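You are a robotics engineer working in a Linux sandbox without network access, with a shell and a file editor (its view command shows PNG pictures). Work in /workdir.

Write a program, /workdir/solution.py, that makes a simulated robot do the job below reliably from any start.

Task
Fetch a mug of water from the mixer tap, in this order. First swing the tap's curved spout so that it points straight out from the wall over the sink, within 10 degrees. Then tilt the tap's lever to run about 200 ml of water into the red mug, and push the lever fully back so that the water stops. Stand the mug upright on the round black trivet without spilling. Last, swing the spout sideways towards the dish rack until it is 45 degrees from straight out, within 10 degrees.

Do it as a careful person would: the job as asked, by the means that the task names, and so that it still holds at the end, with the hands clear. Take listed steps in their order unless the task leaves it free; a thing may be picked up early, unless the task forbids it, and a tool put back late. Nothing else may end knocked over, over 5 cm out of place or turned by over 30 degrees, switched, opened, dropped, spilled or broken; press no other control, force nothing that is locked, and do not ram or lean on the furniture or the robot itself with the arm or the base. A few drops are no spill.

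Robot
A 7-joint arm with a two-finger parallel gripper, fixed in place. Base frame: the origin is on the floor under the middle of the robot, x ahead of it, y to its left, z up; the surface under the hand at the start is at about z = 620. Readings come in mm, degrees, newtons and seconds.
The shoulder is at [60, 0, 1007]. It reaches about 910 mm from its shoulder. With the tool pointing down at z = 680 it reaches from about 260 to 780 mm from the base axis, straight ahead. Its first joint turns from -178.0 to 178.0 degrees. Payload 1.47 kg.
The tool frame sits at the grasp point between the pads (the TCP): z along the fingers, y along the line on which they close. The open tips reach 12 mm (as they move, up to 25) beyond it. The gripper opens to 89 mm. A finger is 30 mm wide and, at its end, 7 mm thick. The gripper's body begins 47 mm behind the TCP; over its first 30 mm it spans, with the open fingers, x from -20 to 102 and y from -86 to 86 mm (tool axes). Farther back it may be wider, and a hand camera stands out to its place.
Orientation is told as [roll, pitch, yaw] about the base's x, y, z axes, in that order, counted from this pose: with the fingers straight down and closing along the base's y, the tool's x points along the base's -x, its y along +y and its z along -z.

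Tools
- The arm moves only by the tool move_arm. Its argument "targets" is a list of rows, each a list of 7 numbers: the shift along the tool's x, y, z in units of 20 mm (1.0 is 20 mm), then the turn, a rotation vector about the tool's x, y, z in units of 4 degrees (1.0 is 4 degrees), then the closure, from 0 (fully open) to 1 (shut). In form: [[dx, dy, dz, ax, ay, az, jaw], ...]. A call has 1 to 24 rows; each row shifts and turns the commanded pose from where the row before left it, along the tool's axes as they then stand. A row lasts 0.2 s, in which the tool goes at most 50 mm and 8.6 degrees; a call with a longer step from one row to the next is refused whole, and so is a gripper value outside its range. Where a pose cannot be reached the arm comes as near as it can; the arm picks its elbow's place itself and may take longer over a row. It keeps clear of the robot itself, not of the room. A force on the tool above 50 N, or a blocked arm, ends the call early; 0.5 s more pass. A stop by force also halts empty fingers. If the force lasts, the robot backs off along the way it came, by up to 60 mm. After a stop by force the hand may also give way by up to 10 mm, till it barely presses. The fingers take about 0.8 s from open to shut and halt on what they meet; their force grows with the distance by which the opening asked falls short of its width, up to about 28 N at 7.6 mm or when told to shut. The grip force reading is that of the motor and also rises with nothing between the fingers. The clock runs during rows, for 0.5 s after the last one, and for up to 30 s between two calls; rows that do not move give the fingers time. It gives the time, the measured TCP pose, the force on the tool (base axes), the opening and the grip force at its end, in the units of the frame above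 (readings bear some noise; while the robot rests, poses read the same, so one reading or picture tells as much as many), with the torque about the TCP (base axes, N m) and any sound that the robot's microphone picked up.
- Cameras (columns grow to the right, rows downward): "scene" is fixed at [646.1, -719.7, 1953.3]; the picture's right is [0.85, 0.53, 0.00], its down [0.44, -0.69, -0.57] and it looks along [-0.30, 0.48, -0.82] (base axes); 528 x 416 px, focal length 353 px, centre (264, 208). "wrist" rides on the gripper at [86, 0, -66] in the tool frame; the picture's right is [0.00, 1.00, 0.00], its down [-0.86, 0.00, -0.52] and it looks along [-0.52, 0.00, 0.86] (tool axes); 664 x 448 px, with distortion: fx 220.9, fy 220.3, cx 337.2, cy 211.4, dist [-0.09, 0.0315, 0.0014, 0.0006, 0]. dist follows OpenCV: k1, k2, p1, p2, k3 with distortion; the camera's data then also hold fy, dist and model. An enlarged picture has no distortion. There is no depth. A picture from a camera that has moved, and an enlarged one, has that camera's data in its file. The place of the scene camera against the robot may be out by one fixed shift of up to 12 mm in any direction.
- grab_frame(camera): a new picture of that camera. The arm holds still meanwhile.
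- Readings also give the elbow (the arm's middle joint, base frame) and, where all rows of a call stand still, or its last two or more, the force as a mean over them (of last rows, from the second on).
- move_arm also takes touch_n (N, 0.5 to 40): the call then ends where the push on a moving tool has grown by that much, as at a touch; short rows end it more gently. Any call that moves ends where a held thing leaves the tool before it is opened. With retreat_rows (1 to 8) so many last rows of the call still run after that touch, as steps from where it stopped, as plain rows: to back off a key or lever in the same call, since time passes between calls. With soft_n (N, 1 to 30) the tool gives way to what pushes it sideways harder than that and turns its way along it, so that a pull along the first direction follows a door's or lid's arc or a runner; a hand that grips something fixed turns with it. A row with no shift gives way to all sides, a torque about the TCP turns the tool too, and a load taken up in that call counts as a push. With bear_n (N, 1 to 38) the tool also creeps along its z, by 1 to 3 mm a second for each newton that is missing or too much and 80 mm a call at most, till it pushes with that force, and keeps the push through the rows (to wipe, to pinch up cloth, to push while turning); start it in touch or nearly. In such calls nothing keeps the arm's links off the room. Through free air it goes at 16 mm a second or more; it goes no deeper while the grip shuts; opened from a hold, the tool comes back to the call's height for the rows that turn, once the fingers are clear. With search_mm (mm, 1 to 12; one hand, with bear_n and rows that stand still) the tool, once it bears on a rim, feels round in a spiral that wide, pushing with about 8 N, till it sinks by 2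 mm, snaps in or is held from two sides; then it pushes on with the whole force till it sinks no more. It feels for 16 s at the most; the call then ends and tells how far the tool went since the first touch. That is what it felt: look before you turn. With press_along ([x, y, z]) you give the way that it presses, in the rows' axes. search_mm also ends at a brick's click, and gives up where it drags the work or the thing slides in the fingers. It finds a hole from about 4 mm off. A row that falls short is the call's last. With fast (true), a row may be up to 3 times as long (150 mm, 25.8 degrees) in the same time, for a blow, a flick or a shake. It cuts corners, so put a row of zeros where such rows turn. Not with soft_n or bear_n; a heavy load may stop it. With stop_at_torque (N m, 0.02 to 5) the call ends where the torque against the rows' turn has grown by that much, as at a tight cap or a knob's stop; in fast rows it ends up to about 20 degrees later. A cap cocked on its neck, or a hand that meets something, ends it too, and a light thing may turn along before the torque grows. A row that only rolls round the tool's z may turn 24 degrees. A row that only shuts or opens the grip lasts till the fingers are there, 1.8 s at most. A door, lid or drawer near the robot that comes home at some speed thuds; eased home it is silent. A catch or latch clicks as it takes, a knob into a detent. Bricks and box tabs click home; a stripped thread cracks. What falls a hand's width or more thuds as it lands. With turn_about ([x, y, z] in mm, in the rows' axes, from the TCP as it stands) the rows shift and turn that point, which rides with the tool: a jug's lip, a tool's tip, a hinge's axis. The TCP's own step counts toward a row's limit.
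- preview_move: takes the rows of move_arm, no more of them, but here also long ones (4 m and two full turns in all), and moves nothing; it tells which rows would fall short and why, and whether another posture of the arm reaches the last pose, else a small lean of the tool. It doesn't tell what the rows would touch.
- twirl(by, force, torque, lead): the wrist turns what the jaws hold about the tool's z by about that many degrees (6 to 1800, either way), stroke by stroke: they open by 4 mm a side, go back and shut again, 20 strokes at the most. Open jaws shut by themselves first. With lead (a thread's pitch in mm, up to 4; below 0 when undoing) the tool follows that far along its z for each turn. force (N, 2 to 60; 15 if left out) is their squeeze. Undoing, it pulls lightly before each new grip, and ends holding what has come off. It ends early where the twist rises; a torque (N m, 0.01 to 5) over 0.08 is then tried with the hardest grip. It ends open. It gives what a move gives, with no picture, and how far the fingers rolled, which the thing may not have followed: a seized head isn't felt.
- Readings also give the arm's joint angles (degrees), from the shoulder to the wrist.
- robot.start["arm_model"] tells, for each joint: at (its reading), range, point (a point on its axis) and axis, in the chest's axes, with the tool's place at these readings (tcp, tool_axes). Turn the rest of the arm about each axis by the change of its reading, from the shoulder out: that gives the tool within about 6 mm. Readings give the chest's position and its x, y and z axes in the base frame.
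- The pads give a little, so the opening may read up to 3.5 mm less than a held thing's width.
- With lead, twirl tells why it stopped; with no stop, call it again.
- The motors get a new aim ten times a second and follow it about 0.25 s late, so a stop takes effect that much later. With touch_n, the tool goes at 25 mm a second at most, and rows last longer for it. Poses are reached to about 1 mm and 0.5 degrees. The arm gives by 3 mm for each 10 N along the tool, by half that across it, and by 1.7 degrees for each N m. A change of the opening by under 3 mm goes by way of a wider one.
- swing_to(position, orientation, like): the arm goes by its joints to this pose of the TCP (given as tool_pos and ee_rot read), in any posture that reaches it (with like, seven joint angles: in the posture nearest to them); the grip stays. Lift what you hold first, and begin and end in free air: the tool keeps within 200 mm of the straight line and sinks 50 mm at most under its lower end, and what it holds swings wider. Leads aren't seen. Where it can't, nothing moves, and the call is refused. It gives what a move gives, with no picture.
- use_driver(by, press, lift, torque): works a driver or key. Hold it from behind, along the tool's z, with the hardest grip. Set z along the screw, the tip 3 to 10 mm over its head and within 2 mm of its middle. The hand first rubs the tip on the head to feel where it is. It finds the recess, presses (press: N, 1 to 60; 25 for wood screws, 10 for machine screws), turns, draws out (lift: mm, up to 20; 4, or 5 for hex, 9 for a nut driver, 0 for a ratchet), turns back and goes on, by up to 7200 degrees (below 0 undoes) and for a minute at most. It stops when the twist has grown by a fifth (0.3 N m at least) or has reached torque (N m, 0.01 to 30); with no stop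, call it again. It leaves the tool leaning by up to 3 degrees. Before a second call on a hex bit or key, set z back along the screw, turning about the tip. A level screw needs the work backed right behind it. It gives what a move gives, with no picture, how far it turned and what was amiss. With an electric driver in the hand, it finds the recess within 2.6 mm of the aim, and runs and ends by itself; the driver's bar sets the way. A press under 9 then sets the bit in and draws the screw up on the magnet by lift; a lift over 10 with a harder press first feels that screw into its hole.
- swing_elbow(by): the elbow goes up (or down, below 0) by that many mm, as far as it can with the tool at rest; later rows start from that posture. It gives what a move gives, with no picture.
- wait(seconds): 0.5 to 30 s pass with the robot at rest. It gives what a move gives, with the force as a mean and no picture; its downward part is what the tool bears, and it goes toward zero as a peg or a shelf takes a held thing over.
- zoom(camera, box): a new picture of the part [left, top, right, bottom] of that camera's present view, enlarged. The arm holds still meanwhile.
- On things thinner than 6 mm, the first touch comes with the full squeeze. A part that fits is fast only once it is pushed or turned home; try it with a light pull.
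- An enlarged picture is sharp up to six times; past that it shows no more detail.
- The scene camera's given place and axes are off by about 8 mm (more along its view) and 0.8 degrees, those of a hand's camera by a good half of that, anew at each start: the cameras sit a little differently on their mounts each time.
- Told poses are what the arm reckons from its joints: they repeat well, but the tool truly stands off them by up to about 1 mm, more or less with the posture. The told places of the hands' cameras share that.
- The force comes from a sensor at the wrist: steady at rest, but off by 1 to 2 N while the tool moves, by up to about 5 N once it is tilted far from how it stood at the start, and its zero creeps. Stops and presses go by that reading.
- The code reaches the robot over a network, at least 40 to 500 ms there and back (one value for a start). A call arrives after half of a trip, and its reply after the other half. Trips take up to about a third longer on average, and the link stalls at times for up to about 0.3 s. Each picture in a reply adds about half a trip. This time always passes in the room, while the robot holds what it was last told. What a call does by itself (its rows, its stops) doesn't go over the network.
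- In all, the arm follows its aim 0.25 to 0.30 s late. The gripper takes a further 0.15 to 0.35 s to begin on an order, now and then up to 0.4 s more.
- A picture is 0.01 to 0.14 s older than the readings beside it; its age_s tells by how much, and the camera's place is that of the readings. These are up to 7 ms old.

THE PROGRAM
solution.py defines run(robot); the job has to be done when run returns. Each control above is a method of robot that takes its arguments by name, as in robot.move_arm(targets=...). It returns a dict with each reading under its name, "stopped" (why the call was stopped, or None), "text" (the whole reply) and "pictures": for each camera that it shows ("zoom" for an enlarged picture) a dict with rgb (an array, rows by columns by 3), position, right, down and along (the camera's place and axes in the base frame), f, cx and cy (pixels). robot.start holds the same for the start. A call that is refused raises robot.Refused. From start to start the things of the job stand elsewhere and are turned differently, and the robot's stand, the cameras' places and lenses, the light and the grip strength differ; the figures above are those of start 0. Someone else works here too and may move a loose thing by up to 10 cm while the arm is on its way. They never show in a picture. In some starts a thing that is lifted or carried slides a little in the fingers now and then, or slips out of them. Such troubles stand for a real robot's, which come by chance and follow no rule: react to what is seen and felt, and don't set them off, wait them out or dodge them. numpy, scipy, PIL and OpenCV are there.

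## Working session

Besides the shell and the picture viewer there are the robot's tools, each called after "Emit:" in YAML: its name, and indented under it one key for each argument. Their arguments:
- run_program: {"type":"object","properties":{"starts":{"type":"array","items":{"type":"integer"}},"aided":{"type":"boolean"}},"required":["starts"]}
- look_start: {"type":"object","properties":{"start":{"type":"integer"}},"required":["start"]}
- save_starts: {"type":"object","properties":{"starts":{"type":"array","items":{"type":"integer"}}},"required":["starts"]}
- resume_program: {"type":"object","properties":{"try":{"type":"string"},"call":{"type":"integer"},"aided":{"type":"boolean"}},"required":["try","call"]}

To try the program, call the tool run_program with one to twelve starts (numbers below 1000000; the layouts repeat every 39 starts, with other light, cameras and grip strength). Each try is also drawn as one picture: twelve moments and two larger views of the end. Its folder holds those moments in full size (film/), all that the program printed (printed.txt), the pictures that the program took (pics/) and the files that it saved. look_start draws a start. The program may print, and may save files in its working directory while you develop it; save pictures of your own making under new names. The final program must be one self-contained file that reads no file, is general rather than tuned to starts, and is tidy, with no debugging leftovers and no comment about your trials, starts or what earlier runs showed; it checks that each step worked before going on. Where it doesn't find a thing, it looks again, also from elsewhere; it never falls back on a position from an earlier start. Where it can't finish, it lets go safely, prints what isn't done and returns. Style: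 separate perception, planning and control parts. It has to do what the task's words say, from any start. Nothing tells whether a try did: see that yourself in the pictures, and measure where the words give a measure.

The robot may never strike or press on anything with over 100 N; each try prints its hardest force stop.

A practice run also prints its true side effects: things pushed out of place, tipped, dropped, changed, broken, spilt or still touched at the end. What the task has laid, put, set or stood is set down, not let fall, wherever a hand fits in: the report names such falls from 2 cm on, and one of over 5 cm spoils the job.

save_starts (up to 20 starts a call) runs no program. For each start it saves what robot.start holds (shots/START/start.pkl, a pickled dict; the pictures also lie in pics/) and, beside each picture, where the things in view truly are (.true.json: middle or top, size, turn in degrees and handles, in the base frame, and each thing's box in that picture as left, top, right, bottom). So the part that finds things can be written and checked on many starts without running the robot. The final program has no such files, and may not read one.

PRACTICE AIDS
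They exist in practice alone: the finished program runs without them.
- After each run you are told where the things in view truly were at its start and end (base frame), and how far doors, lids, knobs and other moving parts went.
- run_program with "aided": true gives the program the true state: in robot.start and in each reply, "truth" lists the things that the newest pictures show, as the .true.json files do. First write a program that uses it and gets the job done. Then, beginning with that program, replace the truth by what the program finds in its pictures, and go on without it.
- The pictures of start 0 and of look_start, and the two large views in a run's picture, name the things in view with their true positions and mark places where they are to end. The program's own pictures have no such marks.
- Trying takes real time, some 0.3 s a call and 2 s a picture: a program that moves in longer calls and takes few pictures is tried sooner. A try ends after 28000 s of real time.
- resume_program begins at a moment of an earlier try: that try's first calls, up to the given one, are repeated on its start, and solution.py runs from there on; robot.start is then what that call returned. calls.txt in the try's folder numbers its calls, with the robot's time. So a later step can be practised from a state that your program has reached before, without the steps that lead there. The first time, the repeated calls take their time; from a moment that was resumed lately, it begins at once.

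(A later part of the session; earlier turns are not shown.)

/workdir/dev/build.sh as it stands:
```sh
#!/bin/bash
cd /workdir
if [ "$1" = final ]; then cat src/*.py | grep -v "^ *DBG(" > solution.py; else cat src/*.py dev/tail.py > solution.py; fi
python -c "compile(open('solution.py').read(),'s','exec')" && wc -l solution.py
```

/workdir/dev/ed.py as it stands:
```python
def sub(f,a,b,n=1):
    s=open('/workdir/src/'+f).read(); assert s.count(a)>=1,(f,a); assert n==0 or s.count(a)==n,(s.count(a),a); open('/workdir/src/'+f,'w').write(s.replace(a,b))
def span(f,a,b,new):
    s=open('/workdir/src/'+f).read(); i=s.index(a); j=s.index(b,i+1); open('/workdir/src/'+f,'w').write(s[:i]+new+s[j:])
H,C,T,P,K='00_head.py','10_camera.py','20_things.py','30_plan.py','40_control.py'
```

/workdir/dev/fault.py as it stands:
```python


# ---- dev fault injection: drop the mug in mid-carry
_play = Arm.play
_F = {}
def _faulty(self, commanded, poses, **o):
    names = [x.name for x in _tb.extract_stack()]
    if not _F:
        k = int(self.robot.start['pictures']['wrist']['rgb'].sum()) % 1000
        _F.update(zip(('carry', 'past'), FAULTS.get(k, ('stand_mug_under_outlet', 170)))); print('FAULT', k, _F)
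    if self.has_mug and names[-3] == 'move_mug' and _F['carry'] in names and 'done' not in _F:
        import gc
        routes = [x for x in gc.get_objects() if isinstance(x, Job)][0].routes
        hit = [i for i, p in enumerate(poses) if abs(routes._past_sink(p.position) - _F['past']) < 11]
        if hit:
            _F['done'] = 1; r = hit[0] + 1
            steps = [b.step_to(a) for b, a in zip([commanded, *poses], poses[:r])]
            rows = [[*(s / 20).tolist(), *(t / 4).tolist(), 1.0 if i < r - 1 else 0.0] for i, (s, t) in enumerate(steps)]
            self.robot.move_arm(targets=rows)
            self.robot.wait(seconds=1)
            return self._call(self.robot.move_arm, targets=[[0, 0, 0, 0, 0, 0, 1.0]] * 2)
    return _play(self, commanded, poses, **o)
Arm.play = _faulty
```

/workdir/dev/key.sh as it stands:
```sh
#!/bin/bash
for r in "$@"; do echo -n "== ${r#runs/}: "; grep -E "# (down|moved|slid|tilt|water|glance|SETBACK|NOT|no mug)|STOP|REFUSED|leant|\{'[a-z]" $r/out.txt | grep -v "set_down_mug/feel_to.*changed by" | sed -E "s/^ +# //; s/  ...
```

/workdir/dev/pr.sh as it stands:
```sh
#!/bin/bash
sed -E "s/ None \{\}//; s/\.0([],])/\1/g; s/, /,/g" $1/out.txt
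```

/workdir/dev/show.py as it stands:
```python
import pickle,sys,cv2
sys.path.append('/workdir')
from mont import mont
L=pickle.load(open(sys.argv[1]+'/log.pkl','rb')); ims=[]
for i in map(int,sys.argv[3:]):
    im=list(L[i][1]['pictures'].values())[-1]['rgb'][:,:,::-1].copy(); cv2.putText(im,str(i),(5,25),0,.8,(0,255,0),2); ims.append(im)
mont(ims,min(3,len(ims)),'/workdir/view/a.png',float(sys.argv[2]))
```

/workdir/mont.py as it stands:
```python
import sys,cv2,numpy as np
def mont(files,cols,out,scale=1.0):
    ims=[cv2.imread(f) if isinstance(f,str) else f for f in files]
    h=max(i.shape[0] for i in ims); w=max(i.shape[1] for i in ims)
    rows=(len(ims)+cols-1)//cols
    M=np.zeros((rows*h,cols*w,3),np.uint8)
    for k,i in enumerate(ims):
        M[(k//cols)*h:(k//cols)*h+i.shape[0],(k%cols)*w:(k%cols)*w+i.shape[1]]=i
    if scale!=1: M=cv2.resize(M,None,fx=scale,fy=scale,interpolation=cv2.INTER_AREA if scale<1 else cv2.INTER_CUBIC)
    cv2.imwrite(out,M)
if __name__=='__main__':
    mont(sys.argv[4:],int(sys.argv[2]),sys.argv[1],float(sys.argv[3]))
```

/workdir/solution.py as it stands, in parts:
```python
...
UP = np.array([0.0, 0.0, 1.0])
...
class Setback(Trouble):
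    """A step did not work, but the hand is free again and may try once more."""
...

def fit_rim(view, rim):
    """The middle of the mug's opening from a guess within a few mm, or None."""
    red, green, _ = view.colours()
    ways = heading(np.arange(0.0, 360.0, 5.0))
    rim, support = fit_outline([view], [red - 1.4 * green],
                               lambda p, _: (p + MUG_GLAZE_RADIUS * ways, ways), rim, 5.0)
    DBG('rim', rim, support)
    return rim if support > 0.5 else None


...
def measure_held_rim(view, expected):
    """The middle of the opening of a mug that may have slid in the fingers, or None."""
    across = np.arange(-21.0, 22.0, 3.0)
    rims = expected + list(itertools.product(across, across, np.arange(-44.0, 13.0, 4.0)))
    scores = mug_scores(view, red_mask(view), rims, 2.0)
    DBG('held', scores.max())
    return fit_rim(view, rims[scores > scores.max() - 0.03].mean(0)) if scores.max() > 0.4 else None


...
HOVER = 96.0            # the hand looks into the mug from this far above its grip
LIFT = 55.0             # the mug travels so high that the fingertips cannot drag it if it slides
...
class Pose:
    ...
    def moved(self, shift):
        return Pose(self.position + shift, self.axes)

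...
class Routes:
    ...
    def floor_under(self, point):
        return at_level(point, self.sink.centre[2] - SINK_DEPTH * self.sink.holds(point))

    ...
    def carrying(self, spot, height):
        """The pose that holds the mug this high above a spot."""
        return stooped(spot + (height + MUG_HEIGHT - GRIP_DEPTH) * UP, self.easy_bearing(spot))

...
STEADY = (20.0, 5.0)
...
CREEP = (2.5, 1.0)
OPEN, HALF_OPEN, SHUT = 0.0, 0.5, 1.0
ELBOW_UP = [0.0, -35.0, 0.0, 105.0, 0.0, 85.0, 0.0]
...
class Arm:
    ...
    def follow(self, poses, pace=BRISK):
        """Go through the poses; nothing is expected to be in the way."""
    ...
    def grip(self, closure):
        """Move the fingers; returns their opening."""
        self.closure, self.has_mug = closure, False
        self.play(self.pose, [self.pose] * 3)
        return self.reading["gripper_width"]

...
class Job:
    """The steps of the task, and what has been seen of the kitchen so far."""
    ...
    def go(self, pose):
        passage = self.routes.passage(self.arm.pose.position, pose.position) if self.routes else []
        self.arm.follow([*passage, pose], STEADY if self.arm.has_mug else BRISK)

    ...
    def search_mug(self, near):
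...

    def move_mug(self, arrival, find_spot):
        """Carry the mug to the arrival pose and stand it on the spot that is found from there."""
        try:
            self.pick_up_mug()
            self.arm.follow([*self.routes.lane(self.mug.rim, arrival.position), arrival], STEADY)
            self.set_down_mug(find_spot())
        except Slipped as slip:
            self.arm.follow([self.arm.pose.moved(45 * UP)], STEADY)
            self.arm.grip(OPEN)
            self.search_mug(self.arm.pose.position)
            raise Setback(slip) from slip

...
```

View /workdir/view/a.png

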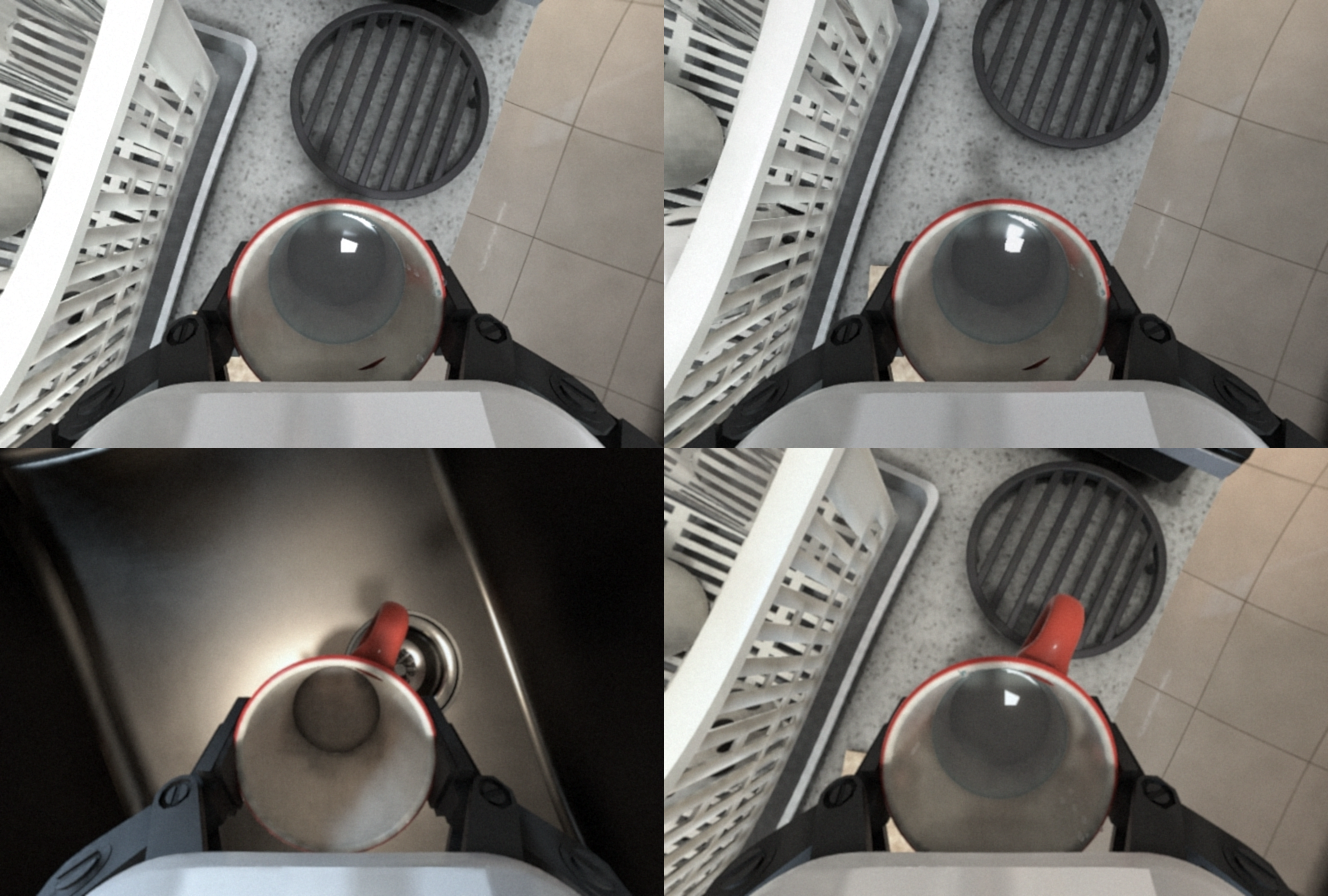

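```bash
cd /workdir && python3 - <<'E'
exec(open('/workdir/dev/ed.py').read())
sub(T,"def fit_rim(view, rim):","def fit_rim(view, rim, least_support=0.5):")
sub(T,"    return rim if support > 0.5 else None","    return rim if support > least_support else None")
sub(T,'''"""The middle of the opening of a mug that may have slid in the fingers, or None."""''','''"""The middle of the opening of a mug that may have slid in the fingers, or None.

    The hand shades about half of the rim.
    """''')
sub(T,"    return fit_rim(view, rims[scores > scores.max() - 0.03].mean(0)) if scores.max() > 0.4 else None",
"""    if scores.max() < 0.3:
        return None
    return fit_rim(view, rims[scores > scores.max() - 0.03].mean(0), least_support=0.35)""")
E
dev/build.sh; cp solution.py /tmp/clean_dev.py
cat dev/fault.py >> solution.py
cat >> solution.py <<'E'
FAULTS = {659: ('stand_mug_under_outlet', 170), 544: ('stand_mug_under_outlet', 35), 815: ('stand_mug_on_trivet', 120), 74: ('stand_mug_on_trivet', 250)}
E
```

```text
1294 solution.py
```

Emit:
run_program:
  starts: [23,24,35,4]

```text
start 23: the program ran to its end; ended at 69 s after 43 calls; force stops 0; side effects: none; picture: runs/012_start23/film.png
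truly, at the start (base frame, mm): tap spout middle [665.0, 127.0, 1127.0], turned to -40.0 degrees (shut 0.0, open 60.0); mug middle [280.0, -608.0, 894.0], turned -90.0 degrees; trivet top [290.0, -730.0, 864.0], turned -90.0 degrees; peg jaw middle [440.0, -275.0, 965.0], turned to -1.8 degrees (shut -12.0, open 22.0); clothes peg middle [440.0, -276.0, 950.0], turned -90.0 degrees; beige cloth middle [277.0, -395.0, 848.0], its own corners [[154.0, -305.0, 821.0], [188.0, -531.0, 850.0], [401.0, -481.0, 848.0], [357.0, -259.0, 850.0]], 99% lying open
truly, at the end (base frame, mm): tap spout middle [647.0, 76.0, 1127.0], turned to 0.1 degrees (shut 0.0, open 60.0); mug middle [320.0, -383.0, 896.0], turned -12.0 degrees; trivet top [290.0, -730.0, 864.0], turned -90.0 degrees; beige cloth middle [277.0, -394.0, 848.0], its own corners [[155.0, -306.0, 818.0], [188.0, -530.0, 850.0], [401.0, -481.0, 848.0], [355.0, -257.0, 850.0]], 99% lying open; peg jaw middle [440.0, -275.0, 965.0], turned to -1.8 degrees (shut -12.0, open 22.0); clothes peg middle [440.0, -276.0, 950.0], turned -90.0 degrees; dotted bowl middle [494.0, -462.0, 901.0], turned -90.0 degrees; clear plastic tub middle [595.0, -401.0, 921.0], turned -90.0 degrees; brown cloth middle [580.0, -302.0, 926.0], its own corners [[454.0, -323.0, 900.0], [704.0, -326.0, 902.0], [703.0, -294.0, 871.0], [457.0, -297.0, 876.0]], 26% lying open; dish rack middle [577.0, -516.0, 905.0], turned -90.0 degrees; tall glass middle [488.0, -658.0, 938.0], turned -90.0 degrees; cutlery cup middle [595.0, -535.0, 930.0], turned -90.0 degrees; drip tray middle [578.0, -497.0, 855.0], turned -90.0 degrees; small bottle brush middle [607.0, -549.0, 964.0], turned -141.0 degrees; trivet middle [290.0, -730.0, 855.0], turned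 -90.0 degrees; tall glass middle [568.0, -663.0, 938.0], turned -90.0 degrees
truly, parts that move: tap spout turns from 0 (shut) to 60 (open) degrees: -40 at the start, -40 to 0.1 on the way, 0.1 at the end; peg jaw turns from -12 (shut) to 22 (open) degrees: -1.8 at the start, -1.8 to -1.8 on the way, -1.8 at the end; hand soap pump slides from 0 (shut) to 12 (open) mm: -0 at the start, -0 to -0 on the way, -0 at the end; bottle wash pump slides from 0 (shut) to 12 (open) mm: -0 at the start, -0 to -0 on the way, -0 at the end; first sink socket switch turns from 0 (shut) to 16 (open) degrees: 0 at the start, 0 to 0 on the way, 0 at the end; second sink socket switch turns from 0 (shut) to 16 (open) degrees: 0 at the start, 0 to 0 on the way, 0 at the end; scouring cream flip cap turns from 0 (shut) to 150 (open) degrees: -0 at the start, -0 to -0 on the way, -0 at the end; dish soap pump slides from 0 (shut) to 12 (open) mm: -0 at the start, -0 to -0 on the way, -0 at the end
FAULT 659 {'carry': 'stand_mug_under_outlet', 'past': 170}
Stopped because the arm did not get to its aim (stopped in row 3: the held thing left the tool; the commanded pose is now the measured one). Not done: run about 200 ml into the mug and shut the tap; stand the mug on the trivet; swing the spout towards the dish rack.

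start 24: the program ran to its end; ended at 239 s after 132 calls; force stops 0; side effects: none; picture: runs/012_start24/film.png
truly, at the start (base frame, mm): tap spout middle [665.0, 177.0, 1127.0], turned to -40.0 degrees (shut 0.0, open 60.0); mug middle [280.0, -558.0, 894.0], turned -90.0 degrees; trivet top [290.0, -680.0, 864.0], turned -90.0 degrees; peg jaw middle [440.0, -225.0, 965.0], turned to -1.8 degrees (shut -12.0, open 22.0); clothes peg middle [440.0, -226.0, 950.0], turned -90.0 degrees; beige cloth middle [277.0, -345.0, 848.0], its own corners [[154.0, -255.0, 821.0], [188.0, -481.0, 850.0], [401.0, -431.0, 848.0], [357.0, -209.0, 850.0]], 99% lying open; dotted bowl middle [494.0, -412.0, 901.0], turned -90.0 degrees; brown cloth middle [580.0, -252.0, 926.0], its own corners [[454.0, -273.0, 900.0], [704.0, -276.0, 902.0], [703.0, -244.0, 871.0], [457.0, -247.0, 876.0]], 26% lying open
truly, at the end (base frame, mm): tap spout middle [669.0, 70.0, 1127.0], turned to 44.5 degrees (shut 0.0, open 60.0); mug middle [288.0, -700.0, 911.0], turned -97.0 degrees; peg jaw middle [440.0, -225.0, 965.0], turned to -1.8 degrees (shut -12.0, open 22.0); clothes peg middle [440.0, -226.0, 950.0], turned -90.0 degrees; hand soap pump middle [749.0, -137.0, 1008.0], slid to -0.0 (shut 0.0, open 12.0); bottle wash pump middle [744.0, -203.0, 1008.0], slid to -0.0 (shut 0.0, open 12.0); brown cloth middle [580.0, -252.0, 926.0], its own corners [[454.0, -273.0, 900.0], [704.0, -276.0, 902.0], [703.0, -244.0, 871.0], [457.0, -247.0, 876.0]], 26% lying open; second sink socket switch middle [765.0, -222.0, 1550.0], turned to 0.0 degrees (shut 0.0, open 16.0); clear plastic tub middle [595.0, -351.0, 921.0], turned -90.0 degrees
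truly, parts that move: tap spout turns from 0 (shut) to 60 (open) degrees: -40 at the start, -40.2 to 44.5 on the way, 44.5 at the end; peg jaw turns from -12 (shut) to 22 (open) degrees: -1.8 at the start, -1.8 to -1.8 on the way, -1.8 at the end; hand soap pump slides from 0 (shut) to 12 (open) mm: -0 at the start, -0 to -0 on the way, -0 at the end; bottle wash pump slides from 0 (shut) to 12 (open) mm: -0 at the start, -0 to -0 on the way, -0 at the end; second sink socket switch turns from 0 (shut) to 16 (open) degrees: 0 at the start, 0 to 0 on the way, 0 at the end; scouring cream flip cap turns from 0 (shut) to 150 (open) degrees: -0 at the start, -0 to -0 on the way, -0 at the end; dish soap pump slides from 0 (shut) to 12 (open) mm: -0 at the start, -0 to -0 on the way, -0 at the end; tap lever turns from 0 (shut) to 30 (open) degrees: 0 at the start, 0 to 13.6 on the way, -0 at the end
FAULT 648 {'carry': 'stand_mug_under_outlet', 'past': 170}
Done: about 202 ml in the mug, spout 45 degrees towards the rack.

start 35: the program ran to its end; ended at 64 s after 43 calls; force stops 0; side effects: none; picture: runs/012_start35/film.png
truly, at the start (base frame, mm): tap spout middle [665.0, 177.0, 1127.0], turned to -40.0 degrees (shut 0.0, open 60.0); mug middle [280.0, -558.0, 894.0], turned -90.0 degrees; trivet top [290.0, -680.0, 864.0], turned -90.0 degrees; peg jaw middle [440.0, -225.0, 965.0], turned to -1.8 degrees (shut -12.0, open 22.0); clothes peg middle [440.0, -226.0, 950.0], turned -90.0 degrees; beige cloth middle [277.0, -345.0, 848.0], its own corners [[154.0, -255.0, 821.0], [188.0, -481.0, 850.0], [402.0, -431.0, 848.0], [357.0, -209.0, 850.0]], 99% lying open
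truly, at the end (base frame, mm): tap spout middle [647.0, 126.0, 1127.0], turned to -0.2 degrees (shut 0.0, open 60.0); mug middle [315.0, -346.0, 896.0], turned -19.0 degrees; trivet top [290.0, -680.0, 864.0], turned -90.0 degrees; beige cloth middle [274.0, -343.0, 848.0], its own corners [[156.0, -255.0, 813.0], [187.0, -479.0, 850.0], [401.0, -430.0, 848.0], [351.0, -205.0, 850.0]], 99% lying open; peg jaw middle [440.0, -225.0, 965.0], turned to -1.8 degrees (shut -12.0, open 22.0); clothes peg middle [440.0, -226.0, 950.0], turned -90.0 degrees; dotted bowl middle [494.0, -412.0, 901.0], turned -90.0 degrees; brown cloth middle [580.0, -252.0, 926.0], its own corners [[454.0, -273.0, 900.0], [704.0, -276.0, 902.0], [703.0, -244.0, 871.0], [457.0, -247.0, 876.0]], 26% lying open; clear plastic tub middle [595.0, -351.0, 921.0], turned -90.0 degrees; dish rack middle [577.0, -466.0, 905.0], turned -90.0 degrees; tall glass middle [488.0, -608.0, 938.0], turned -90.0 degrees; cutlery cup middle [595.0, -485.0, 930.0], turned -90.0 degrees; drip tray middle [578.0, -447.0, 855.0], turned -90.0 degrees; small bottle brush middle [607.0, -499.0, 964.0], turned -141.0 degrees; trivet middle [290.0, -680.0, 855.0], turned -90.0 degrees; tall glass middle [568.0, -613.0, 938.0], turned -90.0 degrees
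truly, parts that move: tap spout turns from 0 (shut) to 60 (open) degrees: -40 at the start, -40 to -0.2 on the way, -0.2 at the end; peg jaw turns from -12 (shut) to 22 (open) degrees: -1.8 at the start, -1.8 to -1.8 on the way, -1.8 at the end; first sink socket switch turns from 0 (shut) to 16 (open) degrees: 0 at the start, 0 to 0 on the way, 0 at the end; hand soap pump slides from 0 (shut) to 12 (open) mm: -0 at the start, -0 to -0 on the way, -0 at the end; bottle wash pump slides from 0 (shut) to 12 (open) mm: -0 at the start, -0 to -0 on the way, -0 at the end; second sink socket switch turns from 0 (shut) to 16 (open) degrees: 0 at the start, 0 to 0 on the way, 0 at the end; scouring cream flip cap turns from 0 (shut) to 150 (open) degrees: -0 at the start, -0 to -0 on the way, -0 at the end; dish soap pump slides from 0 (shut) to 12 (open) mm: -0 at the start, -0 to -0 on the way, -0 at the end
FAULT 44 {'carry': 'stand_mug_under_outlet', 'past': 170}
Stopped because the arm did not get to its aim (stopped in row 3: the held thing left the tool; the commanded pose is now the measured one). Not done: run about 200 ml into the mug and shut the tap; stand the mug on the trivet; swing the spout towards the dish rack.

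start 4: the program ran to its end; ended at 175 s after 89 calls; force stops 0; side effects: none; picture: runs/012_start4/film.png
truly, at the start (base frame, mm): tap spout middle [715.0, 227.0, 1127.0], turned to -40.0 degrees (shut 0.0, open 60.0); mug middle [330.0, -508.0, 894.0], turned -90.0 degrees; trivet top [340.0, -630.0, 864.0], turned -90.0 degrees; peg jaw middle [490.0, -175.0, 965.0], turned to -1.8 degrees (shut -12.0, open 22.0); clothes peg middle [490.0, -176.0, 950.0], turned -90.0 degrees; beige cloth middle [327.0, -295.0, 848.0], its own corners [[204.0, -205.0, 821.0], [238.0, -431.0, 850.0], [452.0, -381.0, 848.0], [407.0, -159.0, 850.0]], 99% lying open; dotted bowl middle [544.0, -362.0, 901.0], turned -90.0 degrees
truly, at the end (base frame, mm): tap spout middle [697.0, 175.0, 1127.0], turned to 0.4 degrees (shut 0.0, open 60.0); mug middle [357.0, -405.0, 896.0], turned -35.0 degrees; trivet top [340.0, -630.0, 864.0], turned -90.0 degrees; beige cloth middle [323.0, -297.0, 848.0], its own corners [[206.0, -201.0, 818.0], [228.0, -428.0, 849.0], [445.0, -389.0, 848.0], [407.0, -162.0, 850.0]], 99% lying open; dotted bowl middle [544.0, -362.0, 901.0], turned -90.0 degrees; peg jaw middle [490.0, -175.0, 965.0], turned to -1.8 degrees (shut -12.0, open 22.0); clothes peg middle [490.0, -176.0, 950.0], turned -90.0 degrees; tall glass middle [538.0, -558.0, 938.0], turned -90.0 degrees; dish rack middle [627.0, -416.0, 905.0], turned -90.0 degrees; trivet middle [340.0, -630.0, 855.0], turned -90.0 degrees; clear plastic tub middle [645.0, -301.0, 921.0], turned -90.0 degrees; cutlery cup middle [645.0, -435.0, 930.0], turned -90.0 degrees; drip tray middle [628.0, -397.0, 855.0], turned -90.0 degrees; small bottle brush middle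 [657.0, -449.0, 964.0], turned -141.0 degrees; brown cloth middle [630.0, -202.0, 926.0], its own corners [[504.0, -223.0, 900.0], [754.0, -226.0, 902.0], [753.0, -194.0, 871.0], [507.0, -197.0, 876.0]], 26% lying open; tall glass middle [618.0, -563.0, 938.0], turned -90.0 degrees
truly, parts that move: tap spout turns from 0 (shut) to 60 (open) degrees: -40 at the start, -40 to 0.4 on the way, 0.4 at the end; peg jaw turns from -12 (shut) to 22 (open) degrees: -1.8 at the start, -1.8 to -1.8 on the way, -1.8 at the end; hand soap pump slides from 0 (shut) to 12 (open) mm: -0 at the start, -0 to -0 on the way, -0 at the end; bottle wash pump slides from 0 (shut) to 12 (open) mm: -0 at the start, -0 to -0 on the way, -0 at the end; second sink socket switch turns from 0 (shut) to 16 (open) degrees: 0 at the start, 0 to 0 on the way, 0 at the end; scouring cream flip cap turns from 0 (shut) to 150 (open) degrees: -0 at the start, -0 to -0 on the way, -0 at the end; dish soap pump slides from 0 (shut) to 12 (open) mm: -0 at the start, -0 to -0 on the way, -0 at the end; tap lever turns from 0 (shut) to 30 (open) degrees: 0 at the start, 0 to 12.8 on the way, 0 at the end
FAULT 74 {'carry': 'stand_mug_on_trivet', 'past': 250}
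Stopped because the arm did not get to its aim (stopped in row 3: the held thing left the tool; the commanded pose is now the measured one). Not done: stand the mug on the trivet; swing the spout towards the dish rack.
```

```bash
cd /workdir && for r in 23 4; do dev/pr.sh runs/012_start$r | tail -4 | sed -E 's/ q \[[^]]*\]//' | cut -c1-190; done; dev/pr.sh runs/012_start24 | sed -n '/^40 /,/^60 /p' | sed -E 's/ q \[[^]]*\]//' | cut -c1-170
```

```text
40 check_or_move/move_mug/follow/_faulty 17 64.2 [313.3,-396,969.4] F [0.5,0.2,-1.2] w 88.8
41 check_or_move/move_mug/follow/_faulty 0 65.7 [313.3,-395.9,969.3] F [0.6,0.21,-1.22] w 88.8
42 check_or_move/move_mug/follow/_faulty 2 67.8 [313.3,-397.1,970.9] F [0.89,-0.51,0.77] w 4.0
43 move_mug/follow/_faulty 3 69.1 [314.9,-395.5,997.3] F [0.7,0.3,0.4] w 0.0 STOP stopped in row 3: the held thing left the tool; the commanded pose is  {}
86 check_or_move/move_mug/follow/_faulty 23 169.1 [359.2,-363.1,970.3] F [0.2,0.2,0] w 88.9
87 check_or_move/move_mug/follow/_faulty 0 170.9 [359.1,-363,970] F [0.33,0.22,0.04] w 88.9
88 check_or_move/move_mug/follow/_faulty 2 173.2 [359.6,-363.4,972] F [0.55,1.15,1.83] w 3.6
89 move_mug/follow/_faulty 3 174.7 [359.2,-363.5,994.2] F [0.4,-0.2,0] w 0.0 STOP stopped in row 3: the held thing left the tool; the commanded pose is  {}
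40 check_or_move/move_mug/follow/_faulty 17 70.7 [311,-343.7,968.3] F [0,-0.1,-0.2] w 88.8
41 check_or_move/move_mug/follow/_faulty 0 72.4 [311,-343.7,968.2] F [0.06,-0.08,-0.18] w 88.8
42 check_or_move/move_mug/follow/_faulty 2 74.7 [311.5,-344.2,968] F [-0.09,-0.12,-0.07] w 3.9
43 move_mug/follow/_faulty 3 76.1 [311.3,-343.7,1013.1] F [0.1,-0.2,-3.3] w 3.9
44 move_mug/grip/_faulty 3 78.5 [311.5,-344,1012.8] F [0.13,-0.05,-0.85] w 88.8
45 look_for/glance/wide/settle 0 79.8 [311.5,-344.1,1012.8] F [0.19,-0.04,-0.21] w 88.8
46 move_mug/search_mug/look_for/glance/wide grab_frame
   # glance 0.71 [ 307.3 -332.   940.1]
   # SETBACK the mug slipped out of the fingers
47 go/follow/_faulty 1 81.2 [307.2,-331.3,1010.4] F [0.2,0.2,0] w 88.8
48 check_or_move/hover_over_mug/close_up/settle 0 82.5 [307.2,-331.8,1010.5] F [0.12,-0.05,-0.15] w 88.8
49 stand_mug_under_outlet/check_or_move/hover_over_mug/close_up zoom
   # rim [ 304.8 -332.3  943.2] 1.00
   # mug 1.00 346.00 0.92
50 pick_up_mug/follow/_faulty 3 84.4 [304.5,-332.7,966.9] F [0,0.2,-0.1] w 88.8
51 move_mug/pick_up_mug/feel_to/settle 0 85.7 [304.6,-332.7,967.2] F [0.07,0.03,-0.09] w 88.8
52 pick_up_mug/feel_to/_faulty 6 88.5 [304.7,-331.8,917.4] F [0.1,0.1,0] w 88.8
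53 pick_up_mug/grip/_faulty 3 90.8 [304.6,-331.6,917.3] F [0.14,-0.19,-0.02] w 77.1
54 pick_up_mug/follow/_faulty 6 92.8 [304.9,-332.8,972.2] F [0.3,0,-3] w 77.1
55 pick_up_mug/see_slide/wide/settle 0 94.1 [305,-332.7,971.8] F [0.2,0,-3.02] w 77.1
56 check_or_move/move_mug/pick_up_mug/see_slide/wide grab_frame
   # held 0.58
   # rim [ 304.7 -332.7  997.6] 0.61
   # slid [-0.2  0.1 -0.6]
57 move_mug/follow/_faulty 24 100.3 [443.4,11.3,968.1] F [0,-0.2,-2.8] w 77.1
58 move_mug/follow/_faulty 19 104.8 [505.8,128.2,742.9] F [0.3,0,-3] w 77.7
59 set_down_mug/see_slide/wide/settle 0 106.2 [505.9,128.3,743.3] F [0.16,-0.07,-3.04] w 77.7
60 check_or_move/move_mug/set_down_mug/see_slide/wide grab_frame
```

```bash
cd /workdir && python3 - <<'E'
exec(open('/workdir/dev/ed.py').read())
sub(K,"OPEN, HALF_OPEN, SHUT = 0.0, 0.5, 1.0","OPEN, HALF_OPEN, AJAR, SHUT = 0.0, 0.5, 0.75, 1.0")
span(K,"            self.arm.follow([self.arm.pose.moved(45 * UP)], STEADY)\n            self.arm.grip(OPEN)","            raise Setback(slip) from slip",
"            self.clear_lost_mug()\n")
sub(K,"    def move_mug(self, arrival, find_spot):",'''    def clear_lost_mug(self):
        """Get above a mug that has slipped out; the fingers may be inside it or pinch its wall."""
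        position = self.arm.pose.position
        clear = self.routes.carrying(self.routes.floor_under(position), HOVER).position
        self.arm.grip(AJAR)
        self.arm.follow([self.arm.pose.moved(max(clear[2] - position[2], HOVER - LIFT) * UP)], STEADY)
        self.arm.grip(OPEN)
        self.search_mug(position)

    def move_mug(self, arrival, find_spot):''')
E
dev/build.sh; cp solution.py /tmp/clean_dev.py
sed -i "s/FAULTS.get(k, ('stand_mug_under_outlet', 170))/FAULTS[k % len(FAULTS)]/" dev/fault.py
cat dev/fault.py >> solution.py
cat >> solution.py <<'E'
FAULTS = [('stand_mug_under_outlet', 35), ('stand_mug_on_trivet', 120), ('stand_mug_on_trivet', 250), ('stand_mug_on_trivet', 40), ('stand_mug_under_outlet', 110)]
_look_for = Job.look_for
def _tour(self, name, measure, elsewhere):
    if 'done' in _F and 'toured' not in _F and 'mug' in name:
        _F['toured'] = 1
        for pose in elsewhere:
            self.go(pose); measure()
    return _look_for(self, name, measure, elsewhere)
Job.look_for = _tour
E
```

```text
1301 solution.py
```

Emit:
run_program:
  starts: [23,35,4,17]

```text
start 23: the program ran to its end; ended at 239 s after 152 calls; force stops 0; side effects: none; picture: runs/013_start23/film.png
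truly, at the start (base frame, mm): tap spout middle [665.0, 127.0, 1127.0], turned to -40.0 degrees (shut 0.0, open 60.0); mug middle [280.0, -608.0, 894.0], turned -90.0 degrees; trivet top [290.0, -730.0, 864.0], turned -90.0 degrees; peg jaw middle [440.0, -275.0, 965.0], turned to -1.8 degrees (shut -12.0, open 22.0); clothes peg middle [440.0, -276.0, 950.0], turned -90.0 degrees; beige cloth middle [277.0, -395.0, 848.0], its own corners [[154.0, -305.0, 821.0], [188.0, -531.0, 850.0], [401.0, -481.0, 848.0], [357.0, -259.0, 850.0]], 99% lying open
truly, at the end (base frame, mm): tap spout middle [670.0, 20.0, 1127.0], turned to 44.8 degrees (shut 0.0, open 60.0); mug middle [295.0, -748.0, 911.0], turned -75.0 degrees; peg jaw middle [440.0, -275.0, 965.0], turned to -1.8 degrees (shut -12.0, open 22.0); clothes peg middle [440.0, -276.0, 950.0], turned -90.0 degrees; first sink socket switch middle [765.0, -166.0, 1542.0], turned to 0.0 degrees (shut 0.0, open 16.0); hand soap pump middle [749.0, -187.0, 1008.0], slid to -0.0 (shut 0.0, open 12.0); bottle wash pump middle [744.0, -253.0, 1008.0], slid to -0.0 (shut 0.0, open 12.0); brown cloth middle [580.0, -302.0, 926.0], its own corners [[454.0, -323.0, 900.0], [704.0, -326.0, 902.0], [703.0, -294.0, 871.0], [457.0, -297.0, 876.0]], 26% lying open; second sink socket switch middle [765.0, -272.0, 1550.0], turned to 0.0 degrees (shut 0.0, open 16.0); clear plastic tub middle [595.0, -401.0, 921.0], turned -90.0 degrees
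truly, parts that move: tap spout turns from 0 (shut) to 60 (open) degrees: -40 at the start, -40 to 44.8 on the way, 44.8 at the end; peg jaw turns from -12 (shut) to 22 (open) degrees: -1.8 at the start, -1.8 to -1.8 on the way, -1.8 at the end; hand soap pump slides from 0 (shut) to 12 (open) mm: -0 at the start, -0 to -0 on the way, -0 at the end; bottle wash pump slides from 0 (shut) to 12 (open) mm: -0 at the start, -0 to -0 on the way, -0 at the end; first sink socket switch turns from 0 (shut) to 16 (open) degrees: 0 at the start, 0 to 0 on the way, 0 at the end; second sink socket switch turns from 0 (shut) to 16 (open) degrees: 0 at the start, 0 to 0 on the way, 0 at the end; scouring cream flip cap turns from 0 (shut) to 150 (open) degrees: -0 at the start, -0 to -0 on the way, -0 at the end; dish soap pump slides from 0 (shut) to 12 (open) mm: -0 at the start, -0 to -0 on the way, -0 at the end
FAULT 659 {'carry': 'stand_mug_under_outlet', 'past': 110}
Done: about 210 ml in the mug, spout 45 degrees towards the rack.

start 35: the program ran to its end; ended at 237 s after 152 calls; force stops 0; side effects: none; picture: runs/013_start35/film.png
truly, at the start (base frame, mm): tap spout middle [665.0, 177.0, 1127.0], turned to -40.0 degrees (shut 0.0, open 60.0); mug middle [280.0, -558.0, 894.0], turned -90.0 degrees; trivet top [290.0, -680.0, 864.0], turned -90.0 degrees; peg jaw middle [440.0, -225.0, 965.0], turned to -1.8 degrees (shut -12.0, open 22.0); clothes peg middle [440.0, -226.0, 950.0], turned -90.0 degrees; beige cloth middle [277.0, -345.0, 848.0], its own corners [[154.0, -255.0, 821.0], [188.0, -481.0, 850.0], [402.0, -431.0, 848.0], [357.0, -209.0, 850.0]], 99% lying open
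truly, at the end (base frame, mm): tap spout middle [670.0, 70.0, 1127.0], turned to 44.6 degrees (shut 0.0, open 60.0); mug middle [287.0, -699.0, 911.0], turned -100.0 degrees; peg jaw middle [440.0, -225.0, 965.0], turned to -1.8 degrees (shut -12.0, open 22.0); clothes peg middle [440.0, -226.0, 950.0], turned -90.0 degrees; first sink socket switch middle [765.0, -116.0, 1542.0], turned to 0.0 degrees (shut 0.0, open 16.0); hand soap pump middle [749.0, -137.0, 1008.0], slid to -0.0 (shut 0.0, open 12.0); bottle wash pump middle [744.0, -203.0, 1008.0], slid to -0.0 (shut 0.0, open 12.0); brown cloth middle [580.0, -252.0, 926.0], its own corners [[454.0, -273.0, 900.0], [704.0, -276.0, 902.0], [703.0, -244.0, 871.0], [457.0, -247.0, 876.0]], 26% lying open; second sink socket switch middle [765.0, -222.0, 1550.0], turned to 0.0 degrees (shut 0.0, open 16.0); clear plastic tub middle [595.0, -351.0, 921.0], turned -90.0 degrees
truly, parts that move: tap spout turns from 0 (shut) to 60 (open) degrees: -40 at the start, -40 to 44.6 on the way, 44.6 at the end; peg jaw turns from -12 (shut) to 22 (open) degrees: -1.8 at the start, -1.8 to -1.8 on the way, -1.8 at the end; first sink socket switch turns from 0 (shut) to 16 (open) degrees: 0 at the start, 0 to 0 on the way, 0 at the end; hand soap pump slides from 0 (shut) to 12 (open) mm: -0 at the start, -0 to -0 on the way, -0 at the end; bottle wash pump slides from 0 (shut) to 12 (open) mm: -0 at the start, -0 to -0 on the way, -0 at the end; second sink socket switch turns from 0 (shut) to 16 (open) degrees: 0 at the start, 0 to 0 on the way, 0 at the end; scouring cream flip cap turns from 0 (shut) to 150 (open) degrees: -0 at the start, -0 to -0 on the way, -0 at the end; dish soap pump slides from 0 (shut) to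 12 (open) mm: -0 at the start, -0 to -0 on the way, -0 at the end
FAULT 44 {'carry': 'stand_mug_under_outlet', 'past': 110}
Done: about 198 ml in the mug, spout 45 degrees towards the rack.

start 4: the program ran to its end; ended at 290 s after 153 calls; force stops 0; side effects: none; picture: runs/013_start4/film.png
truly, at the start (base frame, mm): tap spout middle [715.0, 227.0, 1127.0], turned to -40.0 degrees (shut 0.0, open 60.0); mug middle [330.0, -508.0, 894.0], turned -90.0 degrees; trivet top [340.0, -630.0, 864.0], turned -90.0 degrees; peg jaw middle [490.0, -175.0, 965.0], turned to -1.8 degrees (shut -12.0, open 22.0); clothes peg middle [490.0, -176.0, 950.0], turned -90.0 degrees; beige cloth middle [327.0, -295.0, 848.0], its own corners [[204.0, -205.0, 821.0], [238.0, -431.0, 850.0], [452.0, -381.0, 848.0], [407.0, -159.0, 850.0]], 99% lying open; dotted bowl middle [544.0, -362.0, 901.0], turned -90.0 degrees
truly, at the end (base frame, mm): tap spout middle [720.0, 120.0, 1127.0], turned to 44.6 degrees (shut 0.0, open 60.0); mug middle [339.0, -650.0, 911.0], turned -92.0 degrees; peg jaw middle [490.0, -175.0, 965.0], turned to -1.8 degrees (shut -12.0, open 22.0); clothes peg middle [490.0, -176.0, 950.0], turned -90.0 degrees; hand soap pump middle [799.0, -87.0, 1008.0], slid to -0.0 (shut 0.0, open 12.0); bottle wash pump middle [794.0, -153.0, 1008.0], slid to -0.0 (shut 0.0, open 12.0); brown cloth middle [630.0, -202.0, 926.0], its own corners [[504.0, -223.0, 900.0], [754.0, -226.0, 902.0], [753.0, -194.0, 871.0], [507.0, -197.0, 876.0]], 26% lying open; second sink socket switch middle [815.0, -172.0, 1550.0], turned to 0.0 degrees (shut 0.0, open 16.0); clear plastic tub middle [645.0, -301.0, 921.0], turned -90.0 degrees
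truly, parts that move: tap spout turns from 0 (shut) to 60 (open) degrees: -40 at the start, -40.1 to 44.6 on the way, 44.6 at the end; peg jaw turns from -12 (shut) to 22 (open) degrees: -1.8 at the start, -1.8 to -1.8 on the way, -1.8 at the end; hand soap pump slides from 0 (shut) to 12 (open) mm: -0 at the start, -0 to -0 on the way, -0 at the end; bottle wash pump slides from 0 (shut) to 12 (open) mm: -0 at the start, -0 to -0 on the way, -0 at the end; second sink socket switch turns from 0 (shut) to 16 (open) degrees: 0 at the start, 0 to 0 on the way, 0 at the end; scouring cream flip cap turns from 0 (shut) to 150 (open) degrees: -0 at the start, -0 to -0 on the way, -0 at the end; dish soap pump slides from 0 (shut) to 12 (open) mm: -0 at the start, -0 to -0 on the way, -0 at the end; tap lever turns from 0 (shut) to 30 (open) degrees: 0 at the start, 0 to 13.3 on the way, 0 at the end
FAULT 74 {'carry': 'stand_mug_under_outlet', 'past': 110}
Done: about 192 ml in the mug, spout 45 degrees towards the rack.

start 17: the program ran to its end; ended at 204 s after 109 calls; force stops 0; side effects: mug was let fall 4 cm into its place; picture: runs/013_start17/film.png
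truly, at the start (base frame, mm): tap spout middle [665.0, 227.0, 1127.0], turned to -40.0 degrees (shut 0.0, open 60.0); mug middle [280.0, -508.0, 894.0], turned -90.0 degrees; trivet top [290.0, -630.0, 864.0], turned -90.0 degrees; peg jaw middle [440.0, -175.0, 965.0], turned to -1.8 degrees (shut -12.0, open 22.0); clothes peg middle [440.0, -176.0, 950.0], turned -90.0 degrees; brown cloth middle [580.0, -202.0, 926.0], its own corners [[454.0, -223.0, 900.0], [704.0, -226.0, 902.0], [703.0, -194.0, 871.0], [457.0, -197.0, 876.0]], 26% lying open; dotted bowl middle [494.0, -362.0, 901.0], turned -90.0 degrees; clear plastic tub middle [595.0, -301.0, 921.0], turned -90.0 degrees; beige cloth middle [277.0, -295.0, 848.0], its own corners [[154.0, -205.0, 821.0], [188.0, -431.0, 850.0], [401.0, -381.0, 848.0], [357.0, -159.0, 850.0]], 99% lying open
truly, at the end (base frame, mm): tap spout middle [647.0, 177.0, 1127.0], turned to -0.5 degrees (shut 0.0, open 60.0); mug middle [327.0, -138.0, 894.0], turned 32.0 degrees; trivet top [290.0, -630.0, 864.0], turned -90.0 degrees; tall glass middle [488.0, -558.0, 938.0], turned -90.0 degrees; trivet middle [290.0, -630.0, 855.0], turned -90.0 degrees; tall glass middle [568.0, -563.0, 938.0], turned -90.0 degrees; hob less key middle [253.0, -780.0, 906.0], slid to -0.0 (shut 0.0, open 2.0); dotted bowl middle [494.0, -362.0, 901.0], turned -90.0 degrees; small bottle brush middle [607.0, -449.0, 964.0], turned -141.0 degrees; beige cloth middle [277.0, -295.0, 848.0], its own corners [[154.0, -205.0, 821.0], [188.0, -431.0, 850.0], [401.0, -381.0, 848.0], [357.0, -159.0, 850.0]], 99% lying open
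truly, parts that move: tap spout turns from 0 (shut) to 60 (open) degrees: -40 at the start, -40 to -0.5 on the way, -0.5 at the end; peg jaw turns from -12 (shut) to 22 (open) degrees: -1.8 at the start, -1.8 to -1.8 on the way, -1.8 at the end; first sink socket switch turns from 0 (shut) to 16 (open) degrees: 0 at the start, 0 to 0 on the way, 0 at the end; hand soap pump slides from 0 (shut) to 12 (open) mm: -0 at the start, -0 to -0 on the way, -0 at the end; bottle wash pump slides from 0 (shut) to 12 (open) mm: -0 at the start, -0 to -0 on the way, -0 at the end; second sink socket switch turns from 0 (shut) to 16 (open) degrees: 0 at the start, 0 to 0 on the way, 0 at the end; scouring cream flip cap turns from 0 (shut) to 150 (open) degrees: -0 at the start, -0 to -0 on the way, -0 at the end; dish soap pump slides from 0 (shut) to 12 (open) mm: -0 at the start, -0 to -0 on the way, -0 at the end
FAULT 783 {'carry': 'stand_mug_on_trivet', 'past': 40}
Stopped because the hand has no room to grip the mug. Not done: stand the mug on the trivet; swing the spout towards the dish rack.
```

```bash
cd /workdir && dev/pr.sh runs/013_start17 | sed -n '/^8[3-9] .*faulty/,$p' | cut -c1-170; dev/key.sh runs/013_start23 runs/013_start35 runs/013_start4 | cut -c1-330
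```

```text
84 move_mug/follow/_faulty 24 163.5 [388.9,-15.8,969.3] F [0.5,0.5,-5.1] w 77.2 q [18,-36,-35,149,12,58,-88]
85 check_or_move/move_mug/follow/_faulty 9 166.8 [311.4,-152.7,970.3] F [0.2,0.3,0.1] w 88.9 q [2,-43,-46,147,0,69,-95]
86 check_or_move/move_mug/follow/_faulty 0 168.6 [311.5,-152.6,970.2] F [0.19,0.25,0.08] w 88.9 q [2,-43,-46,147,0,69,-95]
87 check_or_move/move_mug/follow/_faulty 2 170.8 [311.5,-152.6,970.2] F [0.21,0.26,0.01] w 0.0 q [2,-43,-46,147,0,69,-95]
88 clear_lost_mug/grip/_faulty 3 172.9 [311.5,-152.6,970.2] F [0.22,0.21,-0.03] w 22.0 q [2,-43,-46,147,0,69,-95]
89 clear_lost_mug/follow/_faulty 3 174.3 [312,-152.7,1011.5] F [0.4,0,-0.4] w 22.0 q [2,-44,-43,142,1,75,-92]
90 clear_lost_mug/grip/_faulty 3 176.8 [312,-152.8,1011.4] F [0.34,0.23,-0.15] w 88.9 q [2,-44,-43,142,1,75,-92]
91 go/follow/_faulty 7 179.2 [250,-256.9,1241.2] F [0.7,0.3,-0.3] w 88.9 q [15,-30,-57,85,5,116,-95]
92 _tour/glance/wide/settle 0 180.6 [250.2,-256.7,1240.8] F [0.33,0.16,-0.03] w 88.9 q [15,-30,-58,85,5,116,-95]
93 clear_lost_mug/search_mug/_tour/glance/wide grab_frame
94 clear_lost_mug/search_mug/_tour/glance/close_up zoom
   # glance 1.00 [ 312.3 -145.5  941. ]
95 go/follow/_faulty 2 183.0 [235.2,-273.2,1240.8] F [0.2,0.2,-0.2] w 88.9 q [10,-31,-56,87,5,114,-90]
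96 _tour/glance/wide/settle 0 184.4 [235.1,-273.2,1240.8] F [0.21,0.16,-0.1] w 88.9 q [10,-31,-56,87,5,114,-90]
97 clear_lost_mug/search_mug/_tour/glance/wide grab_frame
98 clear_lost_mug/search_mug/_tour/glance/close_up zoom
   # glance 1.00 [ 311.5 -148.5  941. ]
99 go/follow/_faulty 13 189.0 [229.9,-361.8,1241.2] F [-0.2,0.2,0.5] w 88.9 q [-38,-35,-20,111,-7,72,-9]
100 _tour/glance/wide/settle 0 190.4 [229.7,-361.7,1241.5] F [0.2,0.09,0.24] w 88.9 q [-38,-35,-20,111,-7,72,-9]
101 clear_lost_mug/search_mug/_tour/glance/wide grab_frame
   # glance 0.68 [338.3 -47.9 715. ]
102 go/follow/_faulty 15 194.8 [487.3,25.3,1045] F [0.5,0.3,-0.1] w 88.9 q [35,-24,-46,131,32,60,-94]
103 _tour/glance/wide/settle 0 196.2 [486.8,25.5,1045.2] F [0.21,0.08,-0.21] w 88.9 q [35,-24,-46,131,32,60,-94]
104 clear_lost_mug/search_mug/_tour/glance/wide grab_frame
105 clear_lost_mug/search_mug/_tour/glance/close_up zoom
   # glance 0.00 None
106 go/follow/_faulty 18 201.8 [265.9,-509.1,1243.4] F [0.6,0.1,0] w 88.9 q [-35,-6,-30,88,-5,66,3]
107 _tour/glance/wide/settle 0 203.3 [266.2,-508.6,1243.6] F [0.09,0.02,0.15] w 88.9 q [-35,-6,-30,88,-5,66,3]
108 clear_lost_mug/search_mug/_tour/glance/wide grab_frame
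   # glance 0.75 [329.9  56.8 715. ]
109 search_mug/_tour/look_for/glance/wide grab_frame
   # glance 0.74 [339.9  59.2 715. ]
   # SETBACK the mug slipped out of the fingers
== 013_start23: glance 0.67 [281.7 -593.4 940.4];water 84.00 0.08 0.42;slid [0.4 -0.8 -0.5];glance 1.00 [330.9 -370.3 940.4];glance 1.00 [331. -370.5 940.4];glance 0.60 [331.3 -368. 940.4];glance 0.75 [348.4 -235.5 714.4];glance 0.00 None;glance 0.00 None;NOT SEEN an upright red mug;glance 1.00 [330.6 -370. 940.4];SETBACK the mu
== 013_start35: glance 0.67 [278.9 -539.8 940.5];water 76.50 0.05 0.42;slid [-1.2 -0.5 -0.3];glance 1.00 [287.1 -252.8 940.5];glance 0.83 [289.4 -252. 940.5];glance 0.68 [297.4 -173.8 714.5];glance 0.73 [294. -82.1 714.5];glance 0.00 None;glance 0.00 None;NOT SEEN an upright red mug;glance 1.00 [285.8 -253.7 940.5];SETBACK the m
== 013_start4: glance 1.00 [329.4 -489.6 942.1];water 81.00 0.01 0.42;slid [-0.7 -0.4 -0.1];glance 1.00 [340. -205.7 942.1];glance 1.00 [339.8 -206.3 942.1];glance 0.70 [358. -126.4 716.1];glance 0.75 [356.8 -36.6 716.1];glance 0.00 None;glance 0.00 None;NOT SEEN an upright red mug;glance 1.00 [340. -205.7 942.1];SETBACK the mug
```

```bash
cd /workdir && python3 dev/show.py runs/013_start17 0.8 93 101 108
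```

```text
(no output)
```

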